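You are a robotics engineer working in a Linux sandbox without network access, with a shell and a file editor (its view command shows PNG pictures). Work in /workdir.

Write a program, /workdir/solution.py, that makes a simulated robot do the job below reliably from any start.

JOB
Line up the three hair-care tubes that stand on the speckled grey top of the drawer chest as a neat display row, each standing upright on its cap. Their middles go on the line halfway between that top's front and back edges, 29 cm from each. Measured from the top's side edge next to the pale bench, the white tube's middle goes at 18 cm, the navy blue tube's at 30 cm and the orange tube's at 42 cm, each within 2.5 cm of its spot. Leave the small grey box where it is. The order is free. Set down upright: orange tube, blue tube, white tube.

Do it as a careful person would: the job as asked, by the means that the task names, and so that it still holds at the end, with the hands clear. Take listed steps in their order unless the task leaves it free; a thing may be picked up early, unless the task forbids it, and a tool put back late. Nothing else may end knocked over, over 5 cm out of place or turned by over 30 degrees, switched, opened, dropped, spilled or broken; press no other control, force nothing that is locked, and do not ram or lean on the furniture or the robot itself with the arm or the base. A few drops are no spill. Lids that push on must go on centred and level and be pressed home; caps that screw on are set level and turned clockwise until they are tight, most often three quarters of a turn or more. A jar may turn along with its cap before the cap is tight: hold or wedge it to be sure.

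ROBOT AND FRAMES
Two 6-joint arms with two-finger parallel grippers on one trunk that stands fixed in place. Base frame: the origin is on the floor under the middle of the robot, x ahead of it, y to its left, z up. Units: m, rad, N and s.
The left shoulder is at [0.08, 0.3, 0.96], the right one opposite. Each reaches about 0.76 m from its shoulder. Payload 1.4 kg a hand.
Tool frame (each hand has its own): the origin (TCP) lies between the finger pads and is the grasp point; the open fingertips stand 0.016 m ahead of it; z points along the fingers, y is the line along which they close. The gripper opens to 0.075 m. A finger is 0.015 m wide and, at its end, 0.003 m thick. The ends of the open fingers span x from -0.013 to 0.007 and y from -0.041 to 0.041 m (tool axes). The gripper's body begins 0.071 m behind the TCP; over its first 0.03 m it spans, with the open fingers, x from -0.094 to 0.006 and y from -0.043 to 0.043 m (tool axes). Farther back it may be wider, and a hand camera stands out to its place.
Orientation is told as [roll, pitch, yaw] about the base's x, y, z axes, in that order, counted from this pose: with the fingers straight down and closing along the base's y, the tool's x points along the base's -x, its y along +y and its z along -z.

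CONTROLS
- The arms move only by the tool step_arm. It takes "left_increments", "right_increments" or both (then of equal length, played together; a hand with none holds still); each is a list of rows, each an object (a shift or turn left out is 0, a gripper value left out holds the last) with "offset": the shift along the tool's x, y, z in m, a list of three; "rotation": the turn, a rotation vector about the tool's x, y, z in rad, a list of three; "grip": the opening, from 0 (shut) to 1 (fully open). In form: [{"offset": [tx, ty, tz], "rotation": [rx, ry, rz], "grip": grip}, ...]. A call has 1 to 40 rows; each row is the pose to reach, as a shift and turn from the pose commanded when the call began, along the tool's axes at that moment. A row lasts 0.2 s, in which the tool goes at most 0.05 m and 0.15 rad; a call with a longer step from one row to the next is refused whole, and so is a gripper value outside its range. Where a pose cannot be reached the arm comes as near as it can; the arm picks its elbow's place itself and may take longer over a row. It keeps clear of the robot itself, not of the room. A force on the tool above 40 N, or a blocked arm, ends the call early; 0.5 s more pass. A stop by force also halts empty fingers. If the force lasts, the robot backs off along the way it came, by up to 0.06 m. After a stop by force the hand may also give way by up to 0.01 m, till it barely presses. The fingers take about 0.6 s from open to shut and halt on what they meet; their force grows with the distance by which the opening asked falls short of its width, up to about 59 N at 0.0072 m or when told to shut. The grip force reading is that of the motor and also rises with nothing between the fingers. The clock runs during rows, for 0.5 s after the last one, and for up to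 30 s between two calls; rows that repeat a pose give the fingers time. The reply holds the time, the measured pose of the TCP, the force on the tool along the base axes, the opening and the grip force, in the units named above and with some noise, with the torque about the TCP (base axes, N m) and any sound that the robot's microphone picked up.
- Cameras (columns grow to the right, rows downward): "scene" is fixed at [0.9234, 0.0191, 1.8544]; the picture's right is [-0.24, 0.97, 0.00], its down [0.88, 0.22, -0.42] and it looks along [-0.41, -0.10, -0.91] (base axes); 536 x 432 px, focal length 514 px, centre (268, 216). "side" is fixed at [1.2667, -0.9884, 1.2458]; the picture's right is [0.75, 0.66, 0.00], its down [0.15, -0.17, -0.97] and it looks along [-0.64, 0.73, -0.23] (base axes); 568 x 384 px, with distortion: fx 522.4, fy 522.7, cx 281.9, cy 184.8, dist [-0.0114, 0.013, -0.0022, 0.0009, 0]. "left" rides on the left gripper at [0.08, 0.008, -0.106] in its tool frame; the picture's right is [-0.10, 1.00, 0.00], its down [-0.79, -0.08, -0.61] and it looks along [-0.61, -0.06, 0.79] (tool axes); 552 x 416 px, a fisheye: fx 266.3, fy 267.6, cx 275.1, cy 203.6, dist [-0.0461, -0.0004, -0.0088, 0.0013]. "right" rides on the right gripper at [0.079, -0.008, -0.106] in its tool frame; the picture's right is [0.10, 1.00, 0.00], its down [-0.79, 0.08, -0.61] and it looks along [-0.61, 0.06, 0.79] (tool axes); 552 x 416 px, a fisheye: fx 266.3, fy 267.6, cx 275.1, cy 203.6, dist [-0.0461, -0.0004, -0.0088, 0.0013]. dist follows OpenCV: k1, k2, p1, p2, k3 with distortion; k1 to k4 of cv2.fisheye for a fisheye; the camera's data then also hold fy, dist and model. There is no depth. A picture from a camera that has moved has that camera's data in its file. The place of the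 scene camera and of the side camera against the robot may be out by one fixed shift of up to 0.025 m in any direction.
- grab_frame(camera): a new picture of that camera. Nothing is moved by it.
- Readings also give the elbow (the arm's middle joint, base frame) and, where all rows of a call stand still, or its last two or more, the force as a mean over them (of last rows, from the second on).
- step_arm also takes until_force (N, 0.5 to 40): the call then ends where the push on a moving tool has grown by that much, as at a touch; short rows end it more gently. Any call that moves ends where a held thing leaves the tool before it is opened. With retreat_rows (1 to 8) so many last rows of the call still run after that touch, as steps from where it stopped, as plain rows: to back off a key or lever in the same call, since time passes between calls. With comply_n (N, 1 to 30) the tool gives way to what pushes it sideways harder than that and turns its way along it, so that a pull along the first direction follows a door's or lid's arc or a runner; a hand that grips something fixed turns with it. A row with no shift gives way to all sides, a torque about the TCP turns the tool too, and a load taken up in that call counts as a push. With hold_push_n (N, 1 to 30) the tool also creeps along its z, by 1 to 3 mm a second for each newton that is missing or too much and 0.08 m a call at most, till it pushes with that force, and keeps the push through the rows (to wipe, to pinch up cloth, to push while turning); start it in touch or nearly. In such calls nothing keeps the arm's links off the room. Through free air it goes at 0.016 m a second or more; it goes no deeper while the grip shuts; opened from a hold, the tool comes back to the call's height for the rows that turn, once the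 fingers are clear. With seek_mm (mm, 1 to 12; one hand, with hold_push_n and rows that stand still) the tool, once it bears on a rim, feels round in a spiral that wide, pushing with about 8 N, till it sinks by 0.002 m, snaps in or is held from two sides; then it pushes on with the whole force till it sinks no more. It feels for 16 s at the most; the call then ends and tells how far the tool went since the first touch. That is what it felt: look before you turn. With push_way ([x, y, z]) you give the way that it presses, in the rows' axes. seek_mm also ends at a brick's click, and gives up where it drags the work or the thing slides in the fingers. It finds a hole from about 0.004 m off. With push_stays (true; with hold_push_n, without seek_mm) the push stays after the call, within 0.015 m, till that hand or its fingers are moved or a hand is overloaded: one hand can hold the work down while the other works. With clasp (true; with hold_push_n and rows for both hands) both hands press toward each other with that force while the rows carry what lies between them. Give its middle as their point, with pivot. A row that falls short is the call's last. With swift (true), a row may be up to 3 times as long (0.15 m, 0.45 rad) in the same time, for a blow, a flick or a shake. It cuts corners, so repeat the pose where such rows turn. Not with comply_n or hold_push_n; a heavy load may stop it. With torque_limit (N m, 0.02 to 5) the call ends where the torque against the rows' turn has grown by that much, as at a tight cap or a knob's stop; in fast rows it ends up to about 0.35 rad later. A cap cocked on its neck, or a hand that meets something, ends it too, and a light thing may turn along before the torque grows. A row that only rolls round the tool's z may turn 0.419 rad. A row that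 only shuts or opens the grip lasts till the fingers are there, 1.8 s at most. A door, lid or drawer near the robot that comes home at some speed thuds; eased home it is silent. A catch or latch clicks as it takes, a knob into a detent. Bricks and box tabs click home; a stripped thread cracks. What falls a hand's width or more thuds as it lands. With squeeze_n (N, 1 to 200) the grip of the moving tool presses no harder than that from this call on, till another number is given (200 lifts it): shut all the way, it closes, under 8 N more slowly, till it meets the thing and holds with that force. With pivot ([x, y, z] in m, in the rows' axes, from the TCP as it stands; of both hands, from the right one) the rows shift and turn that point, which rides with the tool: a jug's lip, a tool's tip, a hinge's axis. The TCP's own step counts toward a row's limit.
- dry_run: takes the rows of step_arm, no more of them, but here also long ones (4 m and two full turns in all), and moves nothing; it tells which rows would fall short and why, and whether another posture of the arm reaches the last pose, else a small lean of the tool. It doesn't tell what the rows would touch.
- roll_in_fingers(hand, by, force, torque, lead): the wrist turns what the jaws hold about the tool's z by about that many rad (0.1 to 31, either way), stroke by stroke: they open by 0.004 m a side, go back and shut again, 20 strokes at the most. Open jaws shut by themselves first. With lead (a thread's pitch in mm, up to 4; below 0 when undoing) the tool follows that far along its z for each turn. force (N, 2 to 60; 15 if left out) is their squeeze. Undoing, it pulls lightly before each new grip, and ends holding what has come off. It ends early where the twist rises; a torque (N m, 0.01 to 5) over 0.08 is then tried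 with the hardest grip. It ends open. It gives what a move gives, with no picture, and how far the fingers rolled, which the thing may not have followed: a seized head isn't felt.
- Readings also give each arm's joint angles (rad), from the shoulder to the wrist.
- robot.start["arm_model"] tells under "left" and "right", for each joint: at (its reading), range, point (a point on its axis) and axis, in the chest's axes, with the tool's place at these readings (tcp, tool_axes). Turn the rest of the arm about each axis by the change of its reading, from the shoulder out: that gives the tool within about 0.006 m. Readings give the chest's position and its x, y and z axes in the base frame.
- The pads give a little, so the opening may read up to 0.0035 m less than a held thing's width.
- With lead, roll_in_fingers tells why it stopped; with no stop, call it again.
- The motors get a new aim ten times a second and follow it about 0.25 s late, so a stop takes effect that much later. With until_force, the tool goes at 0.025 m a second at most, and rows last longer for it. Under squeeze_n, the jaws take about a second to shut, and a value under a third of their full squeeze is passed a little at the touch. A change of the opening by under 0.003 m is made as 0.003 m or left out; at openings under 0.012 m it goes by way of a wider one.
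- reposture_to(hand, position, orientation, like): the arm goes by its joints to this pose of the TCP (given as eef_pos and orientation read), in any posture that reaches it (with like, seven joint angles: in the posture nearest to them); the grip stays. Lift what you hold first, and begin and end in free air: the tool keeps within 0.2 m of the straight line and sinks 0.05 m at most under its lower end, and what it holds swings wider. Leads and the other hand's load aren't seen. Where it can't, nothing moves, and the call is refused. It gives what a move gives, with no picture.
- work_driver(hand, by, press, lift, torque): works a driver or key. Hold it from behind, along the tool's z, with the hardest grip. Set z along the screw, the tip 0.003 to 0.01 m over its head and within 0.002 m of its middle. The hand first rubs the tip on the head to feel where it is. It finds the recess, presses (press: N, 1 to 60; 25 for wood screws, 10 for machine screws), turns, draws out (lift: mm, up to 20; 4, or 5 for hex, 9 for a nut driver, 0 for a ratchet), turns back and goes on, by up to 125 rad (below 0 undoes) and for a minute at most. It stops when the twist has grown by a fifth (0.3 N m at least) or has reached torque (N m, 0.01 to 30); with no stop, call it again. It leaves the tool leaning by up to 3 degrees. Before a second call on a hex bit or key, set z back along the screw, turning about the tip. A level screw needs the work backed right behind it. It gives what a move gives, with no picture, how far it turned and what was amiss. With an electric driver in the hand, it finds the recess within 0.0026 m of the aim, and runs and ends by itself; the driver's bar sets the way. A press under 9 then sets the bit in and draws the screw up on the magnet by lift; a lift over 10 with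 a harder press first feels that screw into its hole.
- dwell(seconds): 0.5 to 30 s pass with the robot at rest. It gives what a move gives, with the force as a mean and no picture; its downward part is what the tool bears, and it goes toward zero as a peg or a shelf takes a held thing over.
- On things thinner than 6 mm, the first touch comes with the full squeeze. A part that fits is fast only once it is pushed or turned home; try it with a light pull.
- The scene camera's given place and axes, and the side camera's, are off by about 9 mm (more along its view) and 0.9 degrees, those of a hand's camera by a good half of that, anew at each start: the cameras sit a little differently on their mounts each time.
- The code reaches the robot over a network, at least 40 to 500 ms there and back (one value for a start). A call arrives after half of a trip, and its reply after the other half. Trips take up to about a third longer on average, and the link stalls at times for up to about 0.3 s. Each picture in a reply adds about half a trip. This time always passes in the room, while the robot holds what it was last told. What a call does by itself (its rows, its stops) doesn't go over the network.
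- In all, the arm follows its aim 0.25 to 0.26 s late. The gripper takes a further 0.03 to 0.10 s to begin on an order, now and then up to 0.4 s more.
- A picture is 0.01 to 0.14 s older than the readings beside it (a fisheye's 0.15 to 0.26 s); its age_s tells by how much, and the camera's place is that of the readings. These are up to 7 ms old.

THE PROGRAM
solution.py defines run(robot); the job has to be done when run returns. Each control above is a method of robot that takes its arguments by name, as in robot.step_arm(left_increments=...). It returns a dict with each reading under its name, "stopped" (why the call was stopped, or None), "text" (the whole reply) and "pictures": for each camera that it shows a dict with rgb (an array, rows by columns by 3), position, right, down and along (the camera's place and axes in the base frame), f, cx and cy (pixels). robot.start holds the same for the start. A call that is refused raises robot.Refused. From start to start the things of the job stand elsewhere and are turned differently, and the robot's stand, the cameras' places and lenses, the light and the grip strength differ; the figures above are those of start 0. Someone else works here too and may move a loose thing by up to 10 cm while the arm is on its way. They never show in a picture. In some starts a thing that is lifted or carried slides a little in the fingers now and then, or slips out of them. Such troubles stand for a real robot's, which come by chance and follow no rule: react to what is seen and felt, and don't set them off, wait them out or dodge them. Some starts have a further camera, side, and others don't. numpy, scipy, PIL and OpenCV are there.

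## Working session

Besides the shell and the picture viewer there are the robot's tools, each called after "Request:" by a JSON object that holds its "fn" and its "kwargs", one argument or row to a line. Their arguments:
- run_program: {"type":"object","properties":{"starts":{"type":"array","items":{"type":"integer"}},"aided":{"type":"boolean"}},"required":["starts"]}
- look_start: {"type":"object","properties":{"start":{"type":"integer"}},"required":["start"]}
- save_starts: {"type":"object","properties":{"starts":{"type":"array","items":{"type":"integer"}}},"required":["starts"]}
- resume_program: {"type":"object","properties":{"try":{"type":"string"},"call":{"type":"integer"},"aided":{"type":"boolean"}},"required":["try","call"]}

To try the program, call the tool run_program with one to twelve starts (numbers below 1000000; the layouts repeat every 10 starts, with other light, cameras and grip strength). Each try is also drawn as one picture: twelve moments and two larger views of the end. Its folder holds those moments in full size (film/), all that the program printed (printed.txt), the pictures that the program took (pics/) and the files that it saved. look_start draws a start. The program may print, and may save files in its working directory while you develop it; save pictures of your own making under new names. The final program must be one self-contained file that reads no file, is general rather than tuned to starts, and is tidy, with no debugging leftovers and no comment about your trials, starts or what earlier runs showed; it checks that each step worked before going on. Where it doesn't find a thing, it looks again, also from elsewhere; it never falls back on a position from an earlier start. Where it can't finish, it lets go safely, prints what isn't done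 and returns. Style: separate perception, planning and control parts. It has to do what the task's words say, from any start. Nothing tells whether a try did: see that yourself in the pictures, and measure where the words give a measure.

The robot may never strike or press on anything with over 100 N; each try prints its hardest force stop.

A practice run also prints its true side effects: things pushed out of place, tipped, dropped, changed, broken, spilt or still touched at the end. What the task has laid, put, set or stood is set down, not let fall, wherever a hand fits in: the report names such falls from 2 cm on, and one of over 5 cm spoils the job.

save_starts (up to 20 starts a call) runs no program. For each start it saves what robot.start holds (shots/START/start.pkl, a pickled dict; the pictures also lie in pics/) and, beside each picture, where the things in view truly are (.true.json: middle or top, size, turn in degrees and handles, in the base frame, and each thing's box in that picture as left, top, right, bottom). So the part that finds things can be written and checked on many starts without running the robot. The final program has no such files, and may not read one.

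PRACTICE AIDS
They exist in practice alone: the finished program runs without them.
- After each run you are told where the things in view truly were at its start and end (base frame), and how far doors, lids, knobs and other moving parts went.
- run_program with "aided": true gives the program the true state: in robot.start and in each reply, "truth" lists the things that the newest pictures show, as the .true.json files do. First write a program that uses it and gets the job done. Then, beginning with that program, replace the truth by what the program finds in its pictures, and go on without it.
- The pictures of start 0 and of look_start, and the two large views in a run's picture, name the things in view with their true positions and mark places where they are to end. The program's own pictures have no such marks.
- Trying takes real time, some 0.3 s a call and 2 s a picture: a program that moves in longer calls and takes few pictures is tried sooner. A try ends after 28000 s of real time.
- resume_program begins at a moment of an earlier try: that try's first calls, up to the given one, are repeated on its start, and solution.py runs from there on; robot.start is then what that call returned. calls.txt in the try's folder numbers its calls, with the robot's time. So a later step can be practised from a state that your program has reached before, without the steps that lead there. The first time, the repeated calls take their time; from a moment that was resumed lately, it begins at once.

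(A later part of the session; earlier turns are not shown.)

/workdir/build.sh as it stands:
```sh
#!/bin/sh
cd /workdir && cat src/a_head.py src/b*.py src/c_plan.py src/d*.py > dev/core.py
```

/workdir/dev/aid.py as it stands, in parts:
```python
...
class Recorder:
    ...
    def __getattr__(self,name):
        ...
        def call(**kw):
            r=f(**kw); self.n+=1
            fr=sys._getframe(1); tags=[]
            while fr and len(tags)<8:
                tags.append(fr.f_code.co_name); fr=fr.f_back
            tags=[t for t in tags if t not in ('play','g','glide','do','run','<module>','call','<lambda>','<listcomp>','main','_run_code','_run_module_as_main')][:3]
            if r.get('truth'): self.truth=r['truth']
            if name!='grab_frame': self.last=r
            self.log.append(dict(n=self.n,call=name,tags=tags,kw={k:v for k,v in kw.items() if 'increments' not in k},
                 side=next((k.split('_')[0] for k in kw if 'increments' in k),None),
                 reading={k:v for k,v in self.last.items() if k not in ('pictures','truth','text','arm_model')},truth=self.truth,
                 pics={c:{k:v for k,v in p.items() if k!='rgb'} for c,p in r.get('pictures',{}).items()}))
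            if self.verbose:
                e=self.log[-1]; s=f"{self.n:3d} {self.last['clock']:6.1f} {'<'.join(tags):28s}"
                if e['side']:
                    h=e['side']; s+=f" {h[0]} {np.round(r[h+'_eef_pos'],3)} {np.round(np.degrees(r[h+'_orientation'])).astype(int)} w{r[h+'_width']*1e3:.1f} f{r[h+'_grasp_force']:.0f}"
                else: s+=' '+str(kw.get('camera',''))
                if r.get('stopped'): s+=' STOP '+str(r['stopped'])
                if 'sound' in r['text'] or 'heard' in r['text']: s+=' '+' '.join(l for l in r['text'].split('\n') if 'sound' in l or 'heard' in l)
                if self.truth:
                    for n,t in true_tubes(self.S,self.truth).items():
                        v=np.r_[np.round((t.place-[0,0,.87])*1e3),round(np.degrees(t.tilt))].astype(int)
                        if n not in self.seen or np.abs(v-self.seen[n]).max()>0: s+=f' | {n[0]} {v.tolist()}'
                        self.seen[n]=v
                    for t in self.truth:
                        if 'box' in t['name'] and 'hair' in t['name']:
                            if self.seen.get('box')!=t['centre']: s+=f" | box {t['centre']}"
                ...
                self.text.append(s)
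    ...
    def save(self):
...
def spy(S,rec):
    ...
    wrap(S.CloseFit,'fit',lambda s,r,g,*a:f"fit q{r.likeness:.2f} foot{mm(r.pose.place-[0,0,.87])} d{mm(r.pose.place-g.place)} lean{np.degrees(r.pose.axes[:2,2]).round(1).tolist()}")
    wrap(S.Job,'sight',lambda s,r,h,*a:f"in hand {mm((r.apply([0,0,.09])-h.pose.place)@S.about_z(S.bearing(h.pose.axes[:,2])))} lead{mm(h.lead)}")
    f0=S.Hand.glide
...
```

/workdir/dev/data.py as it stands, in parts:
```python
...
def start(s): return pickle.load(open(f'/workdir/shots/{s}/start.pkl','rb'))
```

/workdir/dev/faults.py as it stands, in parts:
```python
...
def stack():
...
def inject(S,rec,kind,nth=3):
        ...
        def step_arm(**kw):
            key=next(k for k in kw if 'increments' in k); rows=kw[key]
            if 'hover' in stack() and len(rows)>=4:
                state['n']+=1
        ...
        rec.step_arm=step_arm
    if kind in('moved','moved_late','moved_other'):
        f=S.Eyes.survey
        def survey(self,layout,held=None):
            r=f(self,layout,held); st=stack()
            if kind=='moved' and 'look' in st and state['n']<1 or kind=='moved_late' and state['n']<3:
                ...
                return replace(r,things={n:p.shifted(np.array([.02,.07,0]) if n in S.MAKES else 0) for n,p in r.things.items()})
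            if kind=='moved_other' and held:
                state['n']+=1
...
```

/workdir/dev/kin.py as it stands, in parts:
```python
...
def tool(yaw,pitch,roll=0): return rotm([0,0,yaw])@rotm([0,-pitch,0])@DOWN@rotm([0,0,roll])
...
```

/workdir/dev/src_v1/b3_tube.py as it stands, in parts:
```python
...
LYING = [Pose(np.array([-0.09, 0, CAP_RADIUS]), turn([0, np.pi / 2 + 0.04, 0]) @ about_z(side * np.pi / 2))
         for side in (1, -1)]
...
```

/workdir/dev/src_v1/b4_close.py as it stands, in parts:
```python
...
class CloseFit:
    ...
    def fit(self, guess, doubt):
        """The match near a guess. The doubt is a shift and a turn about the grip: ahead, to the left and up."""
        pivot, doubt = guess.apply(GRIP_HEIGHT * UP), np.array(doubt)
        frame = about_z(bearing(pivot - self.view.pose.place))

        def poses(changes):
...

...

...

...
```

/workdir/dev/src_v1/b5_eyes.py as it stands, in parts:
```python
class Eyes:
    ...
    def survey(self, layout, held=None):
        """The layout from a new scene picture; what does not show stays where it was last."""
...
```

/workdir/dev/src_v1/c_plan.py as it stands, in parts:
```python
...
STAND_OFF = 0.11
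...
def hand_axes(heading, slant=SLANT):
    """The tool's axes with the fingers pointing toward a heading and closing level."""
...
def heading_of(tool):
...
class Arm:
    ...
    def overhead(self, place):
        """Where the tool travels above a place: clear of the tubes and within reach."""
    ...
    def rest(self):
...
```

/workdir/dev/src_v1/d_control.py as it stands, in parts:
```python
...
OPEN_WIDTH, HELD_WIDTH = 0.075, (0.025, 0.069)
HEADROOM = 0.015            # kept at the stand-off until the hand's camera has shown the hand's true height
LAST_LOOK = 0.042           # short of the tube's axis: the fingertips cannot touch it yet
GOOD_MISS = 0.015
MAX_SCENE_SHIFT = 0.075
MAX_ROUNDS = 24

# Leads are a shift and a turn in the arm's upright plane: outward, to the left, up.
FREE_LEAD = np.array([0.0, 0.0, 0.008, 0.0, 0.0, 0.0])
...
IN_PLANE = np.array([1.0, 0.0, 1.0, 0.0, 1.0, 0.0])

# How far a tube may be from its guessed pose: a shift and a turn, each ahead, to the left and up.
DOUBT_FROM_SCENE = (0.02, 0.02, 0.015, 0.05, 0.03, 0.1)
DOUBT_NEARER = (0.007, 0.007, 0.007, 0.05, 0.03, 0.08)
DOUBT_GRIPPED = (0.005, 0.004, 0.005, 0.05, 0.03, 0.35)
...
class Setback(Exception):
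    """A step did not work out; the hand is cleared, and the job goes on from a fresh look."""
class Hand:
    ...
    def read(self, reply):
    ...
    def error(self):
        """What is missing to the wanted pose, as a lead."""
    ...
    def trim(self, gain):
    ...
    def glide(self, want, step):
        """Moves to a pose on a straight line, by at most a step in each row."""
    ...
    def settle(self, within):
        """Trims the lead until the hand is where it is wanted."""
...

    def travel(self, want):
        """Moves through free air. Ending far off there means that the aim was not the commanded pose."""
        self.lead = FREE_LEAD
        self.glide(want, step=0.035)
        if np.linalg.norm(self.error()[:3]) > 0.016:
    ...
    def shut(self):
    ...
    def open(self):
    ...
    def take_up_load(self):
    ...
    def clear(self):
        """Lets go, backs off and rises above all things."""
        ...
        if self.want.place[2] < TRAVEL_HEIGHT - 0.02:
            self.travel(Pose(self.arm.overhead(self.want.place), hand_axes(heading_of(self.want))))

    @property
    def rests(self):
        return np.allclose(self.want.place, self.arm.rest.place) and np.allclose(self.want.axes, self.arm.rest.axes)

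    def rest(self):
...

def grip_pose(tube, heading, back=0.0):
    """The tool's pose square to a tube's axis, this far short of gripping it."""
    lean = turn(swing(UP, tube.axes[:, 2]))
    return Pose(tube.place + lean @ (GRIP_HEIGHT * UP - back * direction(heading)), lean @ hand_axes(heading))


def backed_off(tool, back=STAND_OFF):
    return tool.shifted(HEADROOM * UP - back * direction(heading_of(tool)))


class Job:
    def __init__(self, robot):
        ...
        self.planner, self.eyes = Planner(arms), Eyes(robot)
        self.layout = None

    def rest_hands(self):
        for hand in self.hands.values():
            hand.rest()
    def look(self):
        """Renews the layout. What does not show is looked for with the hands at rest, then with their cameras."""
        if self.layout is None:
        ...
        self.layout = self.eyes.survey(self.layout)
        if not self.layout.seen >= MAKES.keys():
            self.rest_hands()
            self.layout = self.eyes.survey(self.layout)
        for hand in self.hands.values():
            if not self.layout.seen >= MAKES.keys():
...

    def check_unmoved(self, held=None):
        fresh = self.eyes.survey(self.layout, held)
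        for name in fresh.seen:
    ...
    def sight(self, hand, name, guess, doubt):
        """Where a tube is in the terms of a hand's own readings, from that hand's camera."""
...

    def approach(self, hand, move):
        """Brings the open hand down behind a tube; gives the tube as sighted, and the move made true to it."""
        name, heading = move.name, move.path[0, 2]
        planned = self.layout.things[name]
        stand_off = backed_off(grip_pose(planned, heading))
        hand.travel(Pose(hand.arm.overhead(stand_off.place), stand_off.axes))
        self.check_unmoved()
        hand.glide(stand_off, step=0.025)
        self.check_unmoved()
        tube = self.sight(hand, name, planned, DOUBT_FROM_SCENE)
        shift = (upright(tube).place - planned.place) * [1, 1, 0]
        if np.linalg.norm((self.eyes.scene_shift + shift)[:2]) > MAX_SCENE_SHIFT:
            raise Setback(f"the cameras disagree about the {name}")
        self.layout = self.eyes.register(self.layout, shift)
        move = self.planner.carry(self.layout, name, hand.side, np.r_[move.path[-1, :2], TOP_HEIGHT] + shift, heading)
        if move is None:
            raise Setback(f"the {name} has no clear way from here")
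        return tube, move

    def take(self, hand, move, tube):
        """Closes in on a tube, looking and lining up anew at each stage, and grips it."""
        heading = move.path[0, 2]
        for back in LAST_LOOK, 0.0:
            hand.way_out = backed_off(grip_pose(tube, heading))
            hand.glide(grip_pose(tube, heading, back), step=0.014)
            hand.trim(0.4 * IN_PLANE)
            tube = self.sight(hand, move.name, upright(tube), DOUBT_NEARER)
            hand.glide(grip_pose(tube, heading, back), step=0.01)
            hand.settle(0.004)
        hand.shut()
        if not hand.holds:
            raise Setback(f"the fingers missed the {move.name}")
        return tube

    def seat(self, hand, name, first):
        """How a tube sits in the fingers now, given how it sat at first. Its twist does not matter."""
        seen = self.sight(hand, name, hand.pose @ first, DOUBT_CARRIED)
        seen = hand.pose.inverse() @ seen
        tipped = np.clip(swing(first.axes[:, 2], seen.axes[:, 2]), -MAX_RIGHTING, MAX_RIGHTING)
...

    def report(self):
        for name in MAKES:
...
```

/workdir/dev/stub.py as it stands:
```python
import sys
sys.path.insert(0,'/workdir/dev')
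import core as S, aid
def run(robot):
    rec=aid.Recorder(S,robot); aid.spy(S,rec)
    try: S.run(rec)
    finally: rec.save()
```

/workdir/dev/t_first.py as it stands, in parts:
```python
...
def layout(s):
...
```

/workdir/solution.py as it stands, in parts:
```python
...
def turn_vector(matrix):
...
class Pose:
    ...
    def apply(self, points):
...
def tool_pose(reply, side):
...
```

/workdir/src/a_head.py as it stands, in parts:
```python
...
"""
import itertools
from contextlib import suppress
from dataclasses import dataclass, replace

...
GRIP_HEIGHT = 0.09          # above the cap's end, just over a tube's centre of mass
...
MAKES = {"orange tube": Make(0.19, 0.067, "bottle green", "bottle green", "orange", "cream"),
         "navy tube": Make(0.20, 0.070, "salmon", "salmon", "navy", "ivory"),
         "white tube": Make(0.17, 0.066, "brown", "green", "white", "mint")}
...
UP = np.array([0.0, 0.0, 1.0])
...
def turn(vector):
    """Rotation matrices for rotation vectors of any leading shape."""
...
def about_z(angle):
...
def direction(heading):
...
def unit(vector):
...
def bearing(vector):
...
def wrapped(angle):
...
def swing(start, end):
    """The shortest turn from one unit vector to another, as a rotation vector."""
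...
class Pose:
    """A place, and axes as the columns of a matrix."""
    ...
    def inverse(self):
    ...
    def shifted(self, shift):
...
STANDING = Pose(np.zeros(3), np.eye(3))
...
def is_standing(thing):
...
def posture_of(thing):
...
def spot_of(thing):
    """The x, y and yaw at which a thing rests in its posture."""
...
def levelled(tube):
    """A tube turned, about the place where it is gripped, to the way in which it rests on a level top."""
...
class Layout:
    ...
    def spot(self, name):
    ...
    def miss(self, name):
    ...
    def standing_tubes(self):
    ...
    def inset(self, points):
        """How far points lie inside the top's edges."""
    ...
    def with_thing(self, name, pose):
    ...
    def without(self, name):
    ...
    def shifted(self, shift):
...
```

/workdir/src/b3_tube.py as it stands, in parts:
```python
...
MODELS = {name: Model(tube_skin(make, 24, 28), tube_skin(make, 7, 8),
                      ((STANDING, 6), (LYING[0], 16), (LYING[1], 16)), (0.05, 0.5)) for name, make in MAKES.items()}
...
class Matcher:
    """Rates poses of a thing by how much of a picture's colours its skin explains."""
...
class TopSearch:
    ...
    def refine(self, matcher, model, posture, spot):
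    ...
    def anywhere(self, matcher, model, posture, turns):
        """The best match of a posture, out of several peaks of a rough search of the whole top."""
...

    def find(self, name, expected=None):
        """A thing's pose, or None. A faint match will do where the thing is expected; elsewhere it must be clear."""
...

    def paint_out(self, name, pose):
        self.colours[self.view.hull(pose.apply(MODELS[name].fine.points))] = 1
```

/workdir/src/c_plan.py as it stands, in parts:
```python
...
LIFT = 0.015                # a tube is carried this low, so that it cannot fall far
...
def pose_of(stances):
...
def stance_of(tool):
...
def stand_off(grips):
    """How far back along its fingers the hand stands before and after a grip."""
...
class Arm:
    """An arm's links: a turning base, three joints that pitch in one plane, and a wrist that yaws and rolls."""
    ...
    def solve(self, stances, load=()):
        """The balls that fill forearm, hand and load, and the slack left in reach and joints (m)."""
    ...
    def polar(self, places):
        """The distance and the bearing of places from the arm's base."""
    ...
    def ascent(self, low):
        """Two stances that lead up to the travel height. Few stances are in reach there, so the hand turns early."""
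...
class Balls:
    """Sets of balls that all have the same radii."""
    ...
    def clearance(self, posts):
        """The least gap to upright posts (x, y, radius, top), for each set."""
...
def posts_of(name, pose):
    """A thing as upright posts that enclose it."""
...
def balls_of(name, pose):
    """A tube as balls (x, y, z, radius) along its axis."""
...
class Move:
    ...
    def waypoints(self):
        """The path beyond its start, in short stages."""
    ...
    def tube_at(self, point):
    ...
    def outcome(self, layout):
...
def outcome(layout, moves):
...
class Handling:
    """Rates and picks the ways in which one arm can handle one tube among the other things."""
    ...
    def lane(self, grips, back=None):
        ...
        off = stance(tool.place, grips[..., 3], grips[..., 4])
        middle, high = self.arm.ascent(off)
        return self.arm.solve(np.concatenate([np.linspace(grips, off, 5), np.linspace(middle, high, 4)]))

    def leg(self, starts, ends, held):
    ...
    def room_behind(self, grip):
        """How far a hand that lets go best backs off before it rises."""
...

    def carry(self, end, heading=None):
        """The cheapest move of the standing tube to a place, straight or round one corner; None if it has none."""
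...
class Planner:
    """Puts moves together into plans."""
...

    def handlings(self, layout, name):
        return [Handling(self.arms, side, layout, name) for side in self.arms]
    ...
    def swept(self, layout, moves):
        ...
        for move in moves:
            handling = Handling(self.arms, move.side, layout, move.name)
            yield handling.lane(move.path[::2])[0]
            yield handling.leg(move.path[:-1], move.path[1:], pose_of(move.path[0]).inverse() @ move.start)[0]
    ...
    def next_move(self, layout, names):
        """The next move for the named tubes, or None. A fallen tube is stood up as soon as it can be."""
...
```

```bash
cd /workdir && python - <<'E'
p='src/c_plan.py'; s=open(p).read()
s=s.replace('''        middle, high = self.arm.ascent(off)
        return self.arm.solve(np.concatenate([np.linspace(grips, off, 5), np.linspace(middle, high, 4)]))
''','''        way = [grips, off, *self.arm.ascent(off)]
        return self.arm.solve(np.concatenate(np.linspace(way[:-1], way[1:], 4, axis=1)))
''')
open(p,'w').write(s)

p='src/a_head.py'; s=open(p).read()
s=s.replace("import itertools\nfrom contextlib","import itertools\nfrom collections import Counter\nfrom contextlib")
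open(p,'w').write(s)

p='src/d_control.py'; s=open(p).read()
def rep(a,b):
    global s
    assert s.count(a)==1,a
    s=s.replace(a,b)
rep('''HEADROOM = 0.015            # kept at the stand-off until the hand's camera has shown the hand's true height
LAST_LOOK = 0.042           # short of the tube's axis: the fingertips cannot touch it yet
''','''LAST_LOOK = 0.045           # short of the grip: the fingertips cannot touch the tube yet
''')
rep("MAX_ROUNDS = 24\n","MAX_ROUNDS, MAX_MOVES_PER_TUBE = 30, 9\n")
rep("# How far a tube may be from its guessed pose: a shift and a turn, each ahead, to the left and up.","# How far a tube may be from its guessed pose: a shift and a turn, each ahead, to the left and along the tube.")
rep('''            self.travel(Pose(self.arm.overhead(self.want.place), hand_axes(heading_of(self.want))))
''','''            middle, high = self.arm.ascent(stance_of(self.want))
            self.glide(pose_of(middle), step=0.025)
            self.travel(high)
''')
rep('''        return np.allclose(self.want.place, self.arm.rest.place) and np.allclose(self.want.axes, self.arm.rest.axes)
''','''        return np.allclose(stance_of(self.want), self.arm.rest)
''')
rep('''    def travel(self, want):
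        """Moves through free air. Ending far off there means that the aim was not the commanded pose."""
        self.lead = FREE_LEAD
''','''    def travel(self, goal):
        """Moves to a stance through free air. Ending far off there means that the aim was not the commanded pose."""
        self.lead, want = FREE_LEAD, pose_of(goal)
''')
rep('''def grip_pose(tube, heading, back=0.0):
    """The tool's pose square to a tube's axis, this far short of gripping it."""
    lean = turn(swing(UP, tube.axes[:, 2]))
    return Pose(tube.place + lean @ (GRIP_HEIGHT * UP - back * direction(heading)), lean @ hand_axes(heading))


def backed_off(tool, back=STAND_OFF):
    return tool.shifted(HEADROOM * UP - back * direction(heading_of(tool)))
''','''def grip_pose(move, tube, back):
    """The tool's pose this far short of a move's grip, made true to the place and axis of the tube as sighted."""
    lean = turn(swing(move.start.axes[:, 2], tube.axes[:, 2]))
    grip = backed_off(pose_of(move.path[0]), back)
    return Pose(tube.place + lean @ (grip.place - move.start.place), lean @ grip.axes)
''')
rep('''        self.layout = None

    def rest_hands''','''        self.layout = None
        self.moves_made = Counter()

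    def rest_hands''')
rep('''        """Renews the layout. What does not show is looked for with the hands at rest, then with their cameras."""''',
    '''        """Renews the layout. A tube not seen standing is looked for with the hands at rest, then with their cameras."""''')
rep('''        if not self.layout.seen >= MAKES.keys():
            self.rest_hands()
            self.layout = self.eyes.survey(self.layout)
''','''        if self.layout.seen.intersection(self.layout.standing_tubes()) != MAKES.keys():
            self.rest_hands()
            self.layout = self.eyes.survey(self.layout)
''')
a=s.index("    def approach(self"); b=s.index("    def seat(self")
s=s[:a]+'''    def approach(self, hand, move):
        """Brings the open hand down to the stand-off of a move's grip, and gives the tube as sighted from there."""
        behind = grip_pose(move, move.start, stand_off(move.path[0]))
        middle, high = hand.arm.ascent(stance_of(behind))
        hand.travel(high)
        self.check_unmoved()
        hand.glide(pose_of(middle), step=0.025)
        hand.glide(behind, step=0.025)
        self.check_unmoved(hidden=None if is_standing(move.start) else move.name)
        return self.sight(hand, move.name, move.start, DOUBT_FROM_SCENE)

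    def register(self, move, tube):
        """Shifts the layout to where the hand's camera shows a standing tube, and plans its move anew for that."""
        shift = (levelled(tube).place - move.start.place) * [1, 1, 0]
        if np.linalg.norm((self.eyes.scene_shift + shift)[:2]) > MAX_SCENE_SHIFT:
            raise Setback(f"the cameras disagree about the {move.name}")
        self.layout = self.eyes.register(self.layout, shift)
        handling = self.planner.handling(self.layout, move)
        fresh = handling.carry(move.tube_at(move.path[-1]).place + shift, heading=move.path[0, 3])
        if fresh is None:
            raise Setback(f"the {move.name} has no clear way from here")
        return fresh

    def take(self, hand, move, tube):
        """Closes in on a tube, looking and lining up anew at each stage, and grips it."""
        for back in LAST_LOOK, 0.0:
            hand.way_out = grip_pose(move, tube, stand_off(move.path[0]))
            hand.glide(grip_pose(move, tube, back), step=0.014)
            hand.trim(0.4 * IN_PLANE)
            tube = self.sight(hand, move.name, levelled(tube), DOUBT_NEARER)
            hand.glide(grip_pose(move, tube, back), step=0.01)
            hand.settle(0.004)
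        hand.shut()
        if not hand.holds:
            raise Setback(f"the fingers missed the {move.name}")
        return tube

'''+s[b:]
a=s.index("    def carry(self"); b=s.index("    def report(self")
s=s[:a]+'''    def bring(self, hand, move, point, start, seat):
        """Takes the gripped tube to a point of the move's path, counted from a start in the hand's own terms."""
        planned = move.tube_at(point)
        self.layout = self.layout.with_thing(move.name, planned)
        tube = Pose(start.place + planned.place - move.start.place, planned.axes @ move.start.axes.T @ start.axes)
        hand.glide(tube @ seat.inverse(), step=0.011)
        if not hand.holds:
            raise Setback(f"the {move.name} slipped out")

    def carry(self, hand, move, tube):
        """Lifts the gripped tube and carries it low along the move's path, allowing for slides in the fingers."""
        tube = self.sight(hand, move.name, levelled(tube), DOUBT_GRIPPED)
        seat = first = hand.pose.inverse() @ tube
        lifted, width = tube.shifted(LIFT * UP), hand.width
        hand.take_up_load()
        self.bring(hand, move, move.path[0], lifted, seat)
        if hand.error()[2] > LIFT / 3:
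            hand.settle(0.005)
        for point in move.waypoints():
            self.check_unmoved(hidden=move.name)
            if abs(hand.width - width) > 0.001:
                seat, width = self.seat(hand, move.name, first), hand.width
            self.bring(hand, move, point, lifted, seat)
            hand.trim(0.6 * IN_PLANE)
        self.bring(hand, move, move.path[-1], lifted, self.seat(hand, move.name, first))

    def drag(self, hand, move, tube):
        """Slides the gripped, lying tube along the move's path without lifting it."""
        seat = hand.want.inverse() @ tube
        for point in move.waypoints():
            self.check_unmoved(hidden=move.name)
            self.bring(hand, move, point, tube, seat)

    def make(self, move):
        """Makes a move. Wherever it ends, the tube is set down there and the hand is cleared."""
        hand = self.hands[move.side]
        tube = self.approach(hand, move)
        if is_standing(move.start):
            move = self.register(move, tube)
        tube = self.take(hand, move, tube)
        try:
            (self.drag if move.is_drag else self.carry)(hand, move, tube)
        finally:
            room = self.planner.handling(self.layout, move).room_behind(stance_of(hand.want))
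            hand.way_out = backed_off(hand.want, room)
        hand.clear()

    def is_due(self, name):
        placed = name in self.layout.standing_tubes() and self.layout.miss(name) < GOOD_MISS
        return name in self.layout.seen and not placed and self.moves_made[name] < MAX_MOVES_PER_TUBE

    def step(self):
        """Makes the next move, if any is left to make."""
        for hand in self.hands.values():
            hand.clear()
        self.look()
        move = self.planner.next_move(self.layout, list(filter(self.is_due, MAKES)))
        if move is None:
            was_resting = all(hand.rests for hand in self.hands.values())
            self.rest_hands()
            return not was_resting
        for side, hand in self.hands.items():
            if side != move.side:
                hand.rest()
        self.moves_made[move.name] += 1
        self.make(move)
        return True

'''+s[b:]
rep('''    def check_unmoved(self, held=None):
        fresh = self.eyes.survey(self.layout, held)''','''    def check_unmoved(self, hidden=None):
        fresh = self.eyes.survey(self.layout, hidden)''')
open(p,'w').write(s)

p='src/c_plan.py'; s=open(p).read()
rep('''    def handlings(self, layout, name):''','''    def handling(self, layout, move):
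        return Handling(self.arms, move.side, layout, move.name)

    def handlings(self, layout, name):''')
rep("            handling = Handling(self.arms, move.side, layout, move.name)\n            yield","            handling = self.handling(layout, move)\n            yield")
open(p,'w').write(s)

p='src/b5_eyes.py'; s=open(p).read()
s=s.replace("held","hidden")
open(p,'w').write(s)

p='src/b4_close.py'; s=open(p).read()
rep('''The doubt is a shift and a turn about the grip: ahead, to the left and up."""''','''The doubt is a shift and a turn about the grip: ahead, to the left and along."""''')
rep('''        frame = about_z(bearing(pivot - self.view.pose.place))
''','''        left = unit(np.cross(guess.axes[:, 2], pivot - self.view.pose.place))
        frame = np.c_[np.cross(left, guess.axes[:, 2]), left, guess.axes[:, 2]]
''')
open(p,'w').write(s)

p='src/b3_tube.py'; s=open(p).read()
a=s.index("    def find(self, name, expected"); b=s.index("    def paint_out")
s=s[:a]+'''    def matcher(self, name, posture):
        """Only a standing tube can show against what lies beyond the top."""
        tall = name in MAKES and posture is STANDING
        return Matcher(self.view, self.colours if tall else np.where(self.on_top, self.colours, 1), MODELS[name].style)

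    def find(self, name, expected=None):
        """A thing's pose, or None. A faint match will do where the thing is expected; elsewhere it must be clear."""
        model, best = MODELS[name], None
        if expected:
            posture = posture_of(expected)
            near = self.refine(self.matcher(name, posture), model, posture, spot_of(expected))
            best = near if near.likeness > self.FAINT else None
        for posture, turns in model.postures:
            if best and best.likeness > self.SURE:
                break
            match = self.anywhere(self.matcher(name, posture), model, posture, turns)
            if match.likeness > self.CLEAR and (best is None or match.score > best.score):
                best = match
        return best and best.pose

'''+s[b:]
open(p,'w').write(s)
E
./build.sh; cd dev; python t_first.py; python replay_scene.py ../runs/022_start43 10
```

```text
[(np.float64(0.99), True), (np.float64(-0.99), True)]
0  |   ol c 7.4 [41 96 83 23 37 42 24] |   nl c 3.4 [149 149 143  40 129  72  40] |   wl c 4.2 [ 55 126  60  44 134  96  36] 3.7s
1  |   or c 4.6 [ 49  94 133  33  33  41  38] |   nl c 3.4 [153 165 127  44 141  56  44] |   wl c 4.4 [ 63  82  33  47 144  83  36] 4.8s
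2  |   ol c 4.4 [ 41  96 128  51 101  79  34] |   wl c 3.9 [44 99 97 44 58 43 44] |   or c 3.6 [139 139 153 170 211  61 170] |   nl c 4.3 [ 91 156 135  36  81  41  36] 10.3s
3  |   or c 8.2 [ 37  66 150  59  63  32  22] |   nl c 3.7 [118 118 153  43 120  54  43] |   wl c 4.1 [ 72 105  85  45 143  83  39] 18.2s
4  |   ol c 4.6 [41 96 72 31 36 39 34] |   nl c 3.4 [149 152 139  40 127  72  40] |   wl c 4.3 [ 65 108  50  44 134  96  36] 4.8s
5  |   ol c 5.2 [ 41  96 114  28  28  42  39] |   nl c 3.6 [ 97  97 138  40 119  72  40] |   wl c 4.1 [106 137 105  44 134  96  40] 6.2s
6  |   or c12.4 [ 37  66 145  31  60  35  17] |   nr c 4.8 [128 128  96  37  46  42  26] |   wl c 4.2 [ 60  98  72  49 134  58  37] |   or c 3.3 [ 84 175 117  48 110  71  48] 18.1s
7  |   ol c 4.3 [ 41  96 145  69  92  78  38] |   wl c 3.9 [ 83 131 114  40  54  71  54] |   nl c 4.2 [ 83 138 155  43  95  37  40] |   or c 3.6 [ 84  84 130  41 110  91  41] 17.5s
8  |   or c 3.8 [ 49  94 131  36  44  73  39] |   nl c 3.4 [117 163 129  40 125  72  40] |   wl c 4.5 [ 67  67  35  42 134  96  41] 5.0s
9  |   ol c 5.1 [41 96 82 31 36 27 34] |   nl c 3.4 [145 166 125  40 127  55  40] |   wl c 4.3 [ 66 143  48  44 123  75  43] 3.5s
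010 o[-188    2] q0.87 n[-169  129] q0.83 w[-180 -140] q0.90 g[105  46] q0.97
013 o[-188    2] q0.86 n[-169  130] q0.83 w[-180 -140] q0.90 g[105  46] q0.97
015 o[-188    2] q0.86 n[-169  130] q0.83 w[-180 -140] q0.89 g[105  46] q0.97
030 o[-188   -2] q0.81 n[-169  130] q0.83 w[-180 -141] q0.90 g[105  46] q0.97
033 o[-135  -24] q0.75 n[-169  129] q0.83 w[-179 -141] q0.84 g[105  46] q0.97
035 o[-76 -78] q0.70 n[-169  130] q0.83 w[-179 -141] q0.82 g[105  45] q0.97
037 o - n[-169  129] q0.83 w - g[105  46] q0.97
052 o[  -7 -124] q0.89 n[-169  130] q0.83 w - g[105  45] q0.97
055 o[  -7 -124] q0.89 n[-168  130] q0.83 w[-180 -141] q0.91 g[105  46] q0.97
```

```bash
cd /workdir/dev && cat > t_rescue.py <<'E'
from t_first import *
def falls(seed,per):
    rng=np.random.default_rng(seed); out=[]
    for s in range(10):
        L,P=layout(s); states=[]
        for k in range(6):
            names=[n for n in S.MAKES if L.miss(n)>.015]
            if not names: break
            m=P.next_move(L,names); states.append((L,m)); L=m.outcome(L)
        n=0
        while n<per:
            L,m=states[rng.integers(len(states))]; t=rng.uniform(0,2); k=int(t); pt=m.path[k]+(t-k)*(m.path[k+1]-m.path[k])
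            yaw=rng.uniform(-np.pi,np.pi); c=pt[:3]*[1,1,0]+S.direction(yaw)*rng.uniform(.05,.12)+[0,0,.87]
            tube=S.Pose(c,S.about_z(yaw))@S.LYING[rng.integers(2)]
            b=S.balls_of(m.name,tube); posts=np.vstack([S.posts_of(*i) for i in L.without(m.name).things.items()])
            if S.Balls(b[:,:3],b[:,3]).clearance(posts)<0.0 or L.inset(c)<.02: continue
            out.append((s,L.with_thing(m.name,tube),m.name)); n+=1
    return out
def solve(job):
    s,L,name=job; P=S.Planner({h:S.Arm(start(s),h) for h in S.SIDES}); o=''; t0=time.time(); spot=S.spot_of(L.things[name]); worst=0
    for k in range(9):
        names=[n for n in S.MAKES if not S.is_standing(L.things[n]) or L.miss(n)>.015]
        if not names: break
        t1=time.time(); m=P.next_move(L,names); worst=max(worst,time.time()-t1)
        if m is None: break
        o+=f" {m.name[0]}{m.side[0]}{'D' if m.is_drag else '' if S.is_standing(m.start) else 'R'}{m.cost:.0f}"; L=m.outcome(L)
    pol=min((a.polar(spot)[0],abs(np.degrees(S.wrapped(2*(spot[2]-a.polar(spot)[1]))/2))) for a in P.arms.values())
    return (not names),f"{s} {name[0]} {spot[:2]} r{pol[0]:.2f} rel{pol[1]:3.0f} {'OK  ' if not names else 'FAIL'} {worst:.0f}s{o}"
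if __name__=='__main__':
    f='/tmp/falls.pkl'
    if not os.path.exists(f): pickle.dump(falls(0,5),open(f,'wb'))
    from multiprocessing import Pool
    R=Pool(2).map(solve,pickle.load(open(f,'rb')),1)
    for ok,t in sorted(R,key=lambda r:r[1].split(' r')[1]): print(t)
    print(np.mean([r[0] for r in R]))
E
export OMP_NUM_THREADS=1 OPENBLAS_NUM_THREADS=1; time python t_rescue.py
```

```text
7 o [ 0.372 -0.154] r0.34 rel 32 OK   1s orD3 orR3 or4
8 w [0.408 0.117] r0.39 rel  4 OK   2s wlD3 wlR3 wl4
2 o [ 0.454 -0.165] r0.42 rel 14 OK   1s orD3 orR4 or4 nl4
8 w [ 0.458 -0.173] r0.42 rel  9 OK   1s wrD3 wrR3 wl4
1 o [ 0.455 -0.112] r0.44 rel 26 OK   3s orD3 orR4 or5 nl3 wl4
3 w [ 0.44  -0.078] r0.44 rel 63 OK   1s wrD3 wrR3 wl4
6 w [ 0.468 -0.146] r0.44 rel 30 OK   1s wrD3 wrR4 wl5 or3
0 w [ 0.453 -0.069] r0.46 rel 16 OK   2s wlD4 wrR3 wl4
4 w [ 0.479 -0.105] r0.46 rel 82 OK   1s wlD3 wrR3 wl4
6 w [ 0.463 -0.079] r0.46 rel 77 OK   1s wrD4 wrR4 wl6 or3
7 n [0.468 0.08 ] r0.46 rel 15 OK   1s nlD4 nlR3 nr4 or4
3 w [0.484 0.087] r0.47 rel 20 OK   1s wlD3 wlR3 wl4
4 n [0.476 0.08 ] r0.47 rel 16 OK   1s nlD4 nlR3 nl4 wl4
4 w [ 0.453 -0.035] r0.47 rel 74 OK   1s wlD3 wrR3 wl4
5 n [0.485 0.088] r0.47 rel 12 OK   2s nlD4 nlR3 nl4 wl4
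6 w [ 0.435 -0.024] r0.47 rel 79 OK   1s wlD4 wlR4 or3 wl4
7 w [0.505 0.118] r0.48 rel 14 OK   3s wlD4 wlR4 or4 wl4 nl5
0 n [0.531 0.17 ] r0.49 rel 82 FAIL 16s wr12
5 w [0.503 0.101] r0.49 rel 40 OK   2s wlD3 wlR3 wl4
7 o [ 0.507 -0.101] r0.49 rel 38 OK   2s orD4 orR3 or4
8 w [0.486 0.067] r0.49 rel 60 OK   2s wlD3 wlR3 wl4
5 w [0.52  0.115] r0.50 rel 26 OK   1s wlD4 wlR3 wl4
7 n [ 0.485 -0.01 ] r0.51 rel 36 OK   5s or5 nrD4 nlR3 nr4 or3
9 w [0.542 0.115] r0.52 rel 54 OK   1s wrD4 wlR4 wl4
0 n [0.578 0.184] r0.53 rel 74 FAIL 13s wl13
3 n [0.533 0.042] r0.54 rel 11 OK   1s nlD4 nlR3 nl4 wl4
4 w [ 0.529 -0.033] r0.54 rel 74 OK   1s wlD6 wrR3 wl4
2 n [ 0.552 -0.05 ] r0.55 rel 45 OK   1s nrD4 nlR4 nl4
5 o [0.525 0.014] r0.55 rel 23 OK   8s nl4 olD4 olR3 ol4 nl4 wl4
5 o [ 0.583 -0.142] r0.55 rel 82 FAIL 3s nl4 wl4
1 n [0.541 0.007] r0.56 rel  8 OK   1s nlD4 nlR3 nl4 wl4
2 o [0.607 0.195] r0.56 rel 57 OK   4s wl5 olD7 orR4 or4 wl4 nl4
8 n [ 0.561 -0.043] r0.56 rel 37 OK   9s ol104 nrD18 nlR4 nr4 or6 wl4
0 n [0.594 0.071] r0.58 rel 43 OK   2s nlD5 nlR4 nl4 wl4
0 o [ 0.621 -0.148] r0.58 rel 87 FAIL 4s nl3 wl4
1 o [ 0.596 -0.076] r0.58 rel 81 FAIL 14s wr3 wl16
6 n [0.571 0.021] r0.58 rel  2 OK   4s nlD4 nlR4 nr5 wl4 or3
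6 o [ 0.591 -0.062] r0.58 rel 62 OK   10s nl22 wr4 olD16 orR4 or3 wl3
9 w [0.634 0.236] r0.58 rel 62 FAIL 1s
2 n [0.591 0.046] r0.59 rel  7 OK   1s nlD4 nlR4 nl4
1 n [0.614 0.064] r0.60 rel 89 OK   9s nrD21 nlR3 nl4 wl4
3 w [0.618 0.092] r0.60 rel 62 OK   11s nl4 wrD4 wlR3 nl4 wl4
9 n [0.64  0.151] r0.60 rel 57 FAIL 6s
3 o [0.634 0.083] r0.61 rel 83 FAIL 15s
8 o [ 0.637 -0.097] r0.61 rel 21 OK   11s nr7 orD5 olR3 nr4 or5 wl4
9 o [0.63  0.071] r0.61 rel 82 FAIL 15s
1 w [0.621 0.04 ] r0.62 rel 34 OK   14s nr6 wrD4 wlR3 nl4 wl4
2 n [ 0.613 -0.008] r0.62 rel 55 FAIL 1s
4 o [ 0.63  -0.011] r0.64 rel  4 OK   6s nr9 orD7 olR3 ol4 nr7 wl4
9 o [ 0.779 -0.047] r0.76 rel 23 FAIL 2s nl3 wl4
0.78
real	4m42.259s
user	7m29.491s
sys	0m11.502s
```

```bash
cd /workdir && cat runs/021_start33/solution.py; cat runs/021_start33/printed.txt | head; tail -3 runs/018_start35/calls.txt; cat dev/events.py | head -30
```

```text
import sys,os
sys.path.insert(0,'/workdir/dev')
import core as S, aid, numpy as np
np.set_printoptions(precision=2,suppress=True)
def run(robot):
    def show(r,tag=''):
        P=S.tool_pose(r,'left'); t=aid.true_tubes(S,r['truth']).get('white tube'); F=S.about_z(S.heading_of(P))
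        print(tag,r['clock'],r['left_width'],r['left_grasp_force'],r['stopped'] and 'STOP',(P.place*1e3).round(),t and (round(t.place[2]*1e3-870),((t.apply([0,0,.09])-P.place)@F*1e3).round(),t.axes[:,2]@F,round(np.degrees(S.bearing(t.axes[:,0]@F)))))
        return r
    P=S.tool_pose(show(robot.step_arm(left_increments=[{'offset':[0,0,0]}])),'left')
    d=S.unit(np.array([.007,.012,.001]))@P.axes
    for step in .005,.008,.014:
        for way in 1,-1:
            if show(robot.step_arm(left_increments=[{'offset':(way*d*step*(k+1)).tolist()} for k in range(round(.08/step))]),step*way)['stopped']:
                return show(robot.step_arm(left_increments=[{'grip':g} for g in (.4,.6,.8,1,1,1)]))
 174.6 0.0385 21.3 None [ 439. -185. 1000.] (11, array([-13.,  14., -29.]), array([0.03, 0.05, 1.  ]), 153)
0.005 178.5 0.0385 20.5 None [ 478. -118. 1008.] (22, array([-12.,   9., -26.]), array([0.03, 0.07, 1.  ]), 153)
-0.005 182.3 0.0385 21.2 None [ 436. -184. 1018.] (30, array([-12.,  14., -28.]), array([-0.  ,  0.05,  1.  ]), 153)
0.008 185.0 0.0385 20.8 None [ 477. -118. 1008.] (21, array([-12.,  10., -27.]), array([0.04, 0.08, 1.  ]), 153)
-0.008 187.6 0.0385 20.8 None [ 437. -184. 1018.] (30, array([-12.,  13., -28.]), array([-0.  ,  0.03,  1.  ]), 153)
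0.014 189.5 0.0385 21.0 None [ 479. -115. 1010.] (23, array([-13.,  10., -27.]), array([0.02, 0.08, 1.  ]), 153)
-0.014 191.4 0.0385 20.9 None [ 437. -182. 1018.] (30, array([-12.,  14., -28.]), array([-0.  ,  0.05,  1.  ]), 153)
101 167.6 s grab_frame
102 172.6 s step_arm
103 172.8 s grab_frame
import sys,pickle,glob,numpy as np
sys.path.insert(0,'/workdir/dev')
import core as S, aid
from scipy.spatial.transform import Rotation
def hp(r,h): return S.Pose(np.array(r[h+'_eef_pos']),Rotation.from_euler('xyz',r[h+'_orientation']).as_matrix()@S.FINGERS_DOWN)
if __name__=='__main__':
  for d in sorted(sum((glob.glob(a) for a in sys.argv[1:]),[])):
    L=pickle.load(open(d+'/log.pkl','rb')); prev=None; out=[]; held=None
    for e in L:
        T=aid.true_tubes(S,e['truth']); r=e['reading']
        for t in e['truth']:
            if 'hair balm box' in t['name']: T['box']=S.Pose(np.array(t['centre']),np.eye(3))
        for n,t in T.items():
            near=[h for h in('left','right') if np.linalg.norm(hp(r,h).place-t.apply([0,0,.09]))<.03]
            if near and r[near[0]+'_width']<.07:
                loc=hp(r,near[0]).inverse()@t
                if held and held[0]==n:
                    ds=(loc.place-held[1].place)@loc.axes[:,2]; da=np.degrees(np.linalg.norm(S.swing(loc.axes[:,2],held[1].axes[:,2]))); dw=r[near[0]+'_width']-held[2]
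                    if abs(ds)>.003 or da>3 or abs(dw)>.0004: out.append(f"{e['n']} {n} slide {ds*1e3:.0f}mm {da:.0f}deg dw {dw*1e3:.1f}")
                held=(n,loc,r[near[0]+'_width'])
            elif prev and n in prev and not near:
                if held and held[0]==n: held=None
                dd=np.linalg.norm(t.place-prev[n].place)
                if dd>.003: out.append(f"{e['n']} {e['tags'][:2]} {n} moved {dd*1e3:.0f} tilt {np.degrees(t.tilt):.0f}")
            elif near and held and held[0]==n: held=None
        if r.get('stopped') and e['call']!='grab_frame': out.append(f"{e['n']} STOP {r['stopped']}")
        prev={**(prev or {}),**T}
    print(d,out)
```

```bash
cd /workdir && python - <<'E'
p='dev/faults.py'; s=open(p).read()
s=s.replace("'hover' in stack()","'bring' in stack()").replace("held=None","hidden=None").replace("f(self,layout,held)","f(self,layout,hidden)").replace("and held:","and hidden:")
s=s.replace("    if kind in('moved','moved_late'","""    if kind.startswith('topple'):
        phi=np.radians(float(kind.split('_')[1]))
        def step_arm(**kw):
            key=next(k for k in kw if 'increments' in k); rows=kw[key]; side=key.split('_')[0]
            if 'bring' in stack() and len(rows)>=4:
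                state['n']+=1
                if state['n']==nth:
                    rec.text.append('## FAULT '+kind); P=S.tool_pose(rec.last,side); h=S.stance_of(P)[3]
                    ax=np.cross(S.UP,S.direction(h+phi)); foot=P.place-.09*S.UP; rows=[]
                    for a in np.linspace(0,.42,6)[1:]:
                        R=S.turn(ax*a); d=P.inverse()@S.Pose(foot+R@(P.place-foot),R@P.axes); rows.append({'offset':d.place.tolist(),'rotation':S.turn_vector(d.axes).tolist()})
                    rows+=[dict(rows[-1],grip=1.0)]*3
                    return dict(real(**{key:rows}),stopped='made up by the harness')
            return real(**kw)
        rec.step_arm=step_arm
    if kind in('moved','moved_late'""")
open(p,'w').write(s)
p='dev/aid.py'; s=open(p).read()
s=s.replace("""f"in hand {mm((r.apply([0,0,.09])-h.pose.place)@S.about_z(S.bearing(h.pose.axes[:,2])))} lead{mm(h.lead)}")""","""f"in hand {mm((r.apply([0,0,.09])-h.pose.place)@S.about_z(S.stance_of(h.pose)[3]))} lead{mm(h.lead)}")""")
s=s.replace("""f"{r.name} {r.side} {r.path.round(3).tolist()} {r.cost:.1f}\"""","""f"{r.name} {r.side} {(r.path*[1e3,1e3,1e3,57.3,57.3]).round().astype(int).tolist()} {r.cost:.1f}\"""")
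s=s.replace("""lean{np.degrees(r.pose.axes[:2,2]).round(1).tolist()}\"""","""{'lean%s'%np.degrees(r.pose.axes[:2,2]).round(1).tolist() if S.is_standing(r.pose) else 'yaw%.0f tilt%.0f'%(np.degrees(S.bearing(r.pose.axes[:,2])),np.degrees(r.pose.tilt))}\"""")
s=s.replace("""round(np.degrees(t.tilt))].astype(int)""","""round(np.degrees(t.tilt)),[round(np.degrees(self.S.bearing(t.axes[:,2])))]*(t.tilt>.35)].astype(int)""")
s=s.replace("if n not in self.seen or np.abs(v-self.seen[n]).max()>0:","if n not in self.seen or v.tolist()!=self.seen[n].tolist():")
open(p,'w').write(s)
E
cp dev/stub.py solution.py
```

```text
(no output)
```

Request:
{"fn": "resume_program", "kwargs": {
  "try": "018_start33",
  "call": 125,
  "aided": true
}}

```text
start 33: the program crashed; ended at 181 s after 0 calls; force stops 0; side effects: none; picture: runs/023_start33/film.png
truly, at the start (base frame, m): orange conditioner tube middle [0.431, -0.03, 0.969], turned 110.0 degrees; supply chest worktop top [0.62, -0.03, 0.87], turned 90.0 degrees; navy hair mask tube middle [0.451, 0.1, 0.974], turned 60.0 degrees; white scalp cream tube middle [0.441, -0.17, 0.959], turned 130.0 degrees; scalp cream flip lid middle [0.441, -0.17, 0.873], turned to -0.0 degrees (shut 0.0, open 150.0); hair mask flip lid middle [0.451, 0.1, 0.873], turned to -0.0 degrees (shut 0.0, open 150.0); conditioner flip lid middle [0.431, -0.03, 0.873], turned to -0.0 degrees (shut 0.0, open 150.0)
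truly, at the end (base frame, m): orange conditioner tube middle [0.624, -0.145, 0.969], turned 142.0 degrees; supply chest worktop top [0.62, -0.03, 0.87], turned 90.0 degrees; navy hair mask tube middle [0.625, -0.027, 0.974], turned 68.0 degrees; white scalp cream tube middle [0.455, -0.123, 0.959], turned 105.0 degrees; scalp cream flip lid middle [0.455, -0.123, 0.873], turned to -0.0 degrees (shut 0.0, open 150.0); hair mask flip lid middle [0.625, -0.027, 0.873], turned to -0.0 degrees (shut 0.0, open 150.0); conditioner flip lid middle [0.624, -0.145, 0.873], turned to -0.0 degrees (shut 0.0, open 150.0); grey hair balm box middle [0.721, 0.02, 0.934], turned 90.0 degrees
truly, parts that move: scalp cream flip lid turns from 0 (shut) to 150 (open) degrees: -0 at the start, -0 to -0 on the way, -0 at the end; hair mask flip lid turns from 0 (shut) to 150 (open) degrees: -0 at the start, -0 to -0 on the way, -0 at the end; conditioner flip lid turns from 0 (shut) to 150 (open) degrees: -0 at the start, -0 to -0 on the way, -0 at the end; top supply chest drawer slides from 0 (shut) to 445 (open) mm: 0 at the start, 0 to 0 on the way, 0 at the end; second supply chest drawer slides from 0 (shut) to 445 (open) mm: 0 at the start, 0 to 0 on the way, 0 at the end
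Traceback (most recent call last):
  File "solution.py", line 6, in run
    try: S.run(rec)
         ~~~~~^^^^^
  File "/workdir/dev/core.py", line 1430, in run
    Job(robot).do()
    ~~~^^^^^^^
  File "/workdir/dev/core.py", line 1253, in __init__
    self.planner, self.eyes = Planner(arms), Eyes(robot)
                                             ~~~~^^^^^^^
  File "/workdir/dev/core.py", line 618, in __init__
    self.mounts = {side: tool_pose(robot.start, side).inverse() @ View(robot.start["pictures"][side]).pose
                                                                       ~~~~~~~~~~~~~~~~~~~~~~~^^^^^^
KeyError: 'left'
```

```bash
cd /workdir && cat > dev/stub_topple.py <<'E'
import sys,os
sys.path.insert(0,'/workdir/dev')
import core as S, aid, faults
PLAN=eval(open('/workdir/dev/plan.txt').read())
def run(robot):
    rec=aid.Recorder(S,robot); 
    T={t['name']:t for t in robot.start['truth']}
    key=round(T['orange conditioner tube']['centre'][1]*1e3),round(T['orange conditioner tube']['centre'][0]*1e3)
    k=[(-18,500),(-94,500),(134,550),(-30,431),(-38,500),(20,432),(-30,455),(130,500),(-87,500),(12,550)].index(key)
    print(PLAN[k]); faults.inject(S,rec,*PLAN[k]); aid.spy(S,rec)
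    try: S.run(rec)
    finally: rec.save()
E
echo "{0:('topple_90',5),1:('topple_0',6),2:('topple_-90',1),3:('topple_0',1),4:('topple_180',5),5:('topple_0',1),6:('topple_90',1),7:('topple_0',1),8:('topple_-60',4),9:('topple_120',5)}" > dev/plan.txt; cp dev/stub_topple.py solution.py
```

```text
(no output)
```

Request:
{"fn": "run_program", "kwargs": {
  "starts": [20,25],
  "aided": true
}}

```text
start 20: the program ran to its end; ended at 302 s after 202 calls; force stops 0; side effects: none; picture: runs/024_start20/film.png
truly, at the start (base frame, m): orange conditioner tube middle [0.5, -0.018, 0.969], turned 110.0 degrees; supply chest worktop top [0.62, 0.02, 0.87], turned 90.0 degrees; navy hair mask tube middle [0.52, 0.112, 0.974], turned 60.0 degrees; white scalp cream tube middle [0.51, -0.158, 0.959], turned 130.0 degrees; scalp cream flip lid middle [0.51, -0.158, 0.873], turned to -0.0 degrees (shut 0.0, open 150.0); hair mask flip lid middle [0.52, 0.112, 0.873], turned to -0.0 degrees (shut 0.0, open 150.0); conditioner flip lid middle [0.5, -0.018, 0.873], turned to -0.0 degrees (shut 0.0, open 150.0)
truly, at the end (base frame, m): orange conditioner tube middle [0.626, -0.098, 0.969], turned 87.0 degrees; supply chest worktop top [0.62, 0.02, 0.87], turned 90.0 degrees; navy hair mask tube middle [0.625, 0.018, 0.974], turned 117.0 degrees; white scalp cream tube middle [0.624, 0.145, 0.959], turned 149.0 degrees
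truly, parts that move: scalp cream flip lid turns from 0 (shut) to 150 (open) degrees: -0 at the start, -0 to -0 on the way, -0 at the end; hair mask flip lid turns from 0 (shut) to 150 (open) degrees: -0 at the start, -0 to -0 on the way, -0 at the end; conditioner flip lid turns from 0 (shut) to 150 (open) degrees: -0 at the start, -0 to -0 on the way, -0 at the end; top supply chest drawer slides from 0 (shut) to 445 (open) mm: 0 at the start, 0 to 0 on the way, 0 at the end; second supply chest drawer slides from 0 (shut) to 445 (open) mm: 0 at the start, 0 to 0 on the way, 0 at the end
('topple_90', 5)
Setback: the left hand was stopped: made up by the harness.

start 25: the program ran to its end; ended at 592 s after 303 calls; force stops 0; side effects: orange tube tipped; picture: runs/024_start25/film.png
truly, at the start (base frame, m): orange conditioner tube middle [0.432, 0.02, 0.969], turned 110.0 degrees; supply chest worktop top [0.62, 0.02, 0.87], turned 90.0 degrees; navy hair mask tube middle [0.452, 0.15, 0.974], turned 60.0 degrees; white scalp cream tube middle [0.442, -0.12, 0.959], turned 130.0 degrees; hair mask flip lid middle [0.452, 0.15, 0.873], turned to -0.0 degrees (shut 0.0, open 150.0); scalp cream flip lid middle [0.442, -0.12, 0.873], turned to -0.0 degrees (shut 0.0, open 150.0); conditioner flip lid middle [0.432, 0.02, 0.873], turned to -0.0 degrees (shut 0.0, open 150.0)
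truly, at the end (base frame, m): orange conditioner tube middle [0.594, 0.103, 0.887], turned -97.0 degrees; supply chest worktop top [0.62, 0.02, 0.87], turned 90.0 degrees; navy hair mask tube middle [0.452, 0.15, 0.974], turned 60.0 degrees; white scalp cream tube middle [0.442, -0.12, 0.959], turned 130.0 degrees; conditioner flip lid middle [0.5, 0.113, 0.899], turned to 0.0 degrees (shut 0.0, open 150.0); grey hair balm box middle [0.722, 0.07, 0.934], turned 90.0 degrees; scalp cream flip lid middle [0.442, -0.12, 0.873], turned to -0.0 degrees (shut 0.0, open 150.0); hair mask flip lid middle [0.452, 0.15, 0.873], turned to -0.0 degrees (shut 0.0, open 150.0)
truly, parts that move: hair mask flip lid turns from 0 (shut) to 150 (open) degrees: -0 at the start, -0 to -0 on the way, -0 at the end; scalp cream flip lid turns from 0 (shut) to 150 (open) degrees: -0 at the start, -0 to -0 on the way, -0 at the end; conditioner flip lid turns from 0 (shut) to 150 (open) degrees: -0 at the start, -0 to -0 on the way, 0 at the end; top supply chest drawer slides from 0 (shut) to 445 (open) mm: 0 at the start, 0 to 0 on the way, 0 at the end
('topple_0', 1)
Setback: the left hand was stopped: made up by the harness.
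Setback: the orange tube is not in front of the right hand.
Setback: the fingers missed the orange tube.
Setback: the right hand did not get where it was sent.
Setback: the cameras disagree about the orange tube.
Not done: the orange tube stands 195 mm from its spot.
Not done: the navy tube stands 213 mm from its spot.
Not done: the white tube stands 317 mm from its spot.
```

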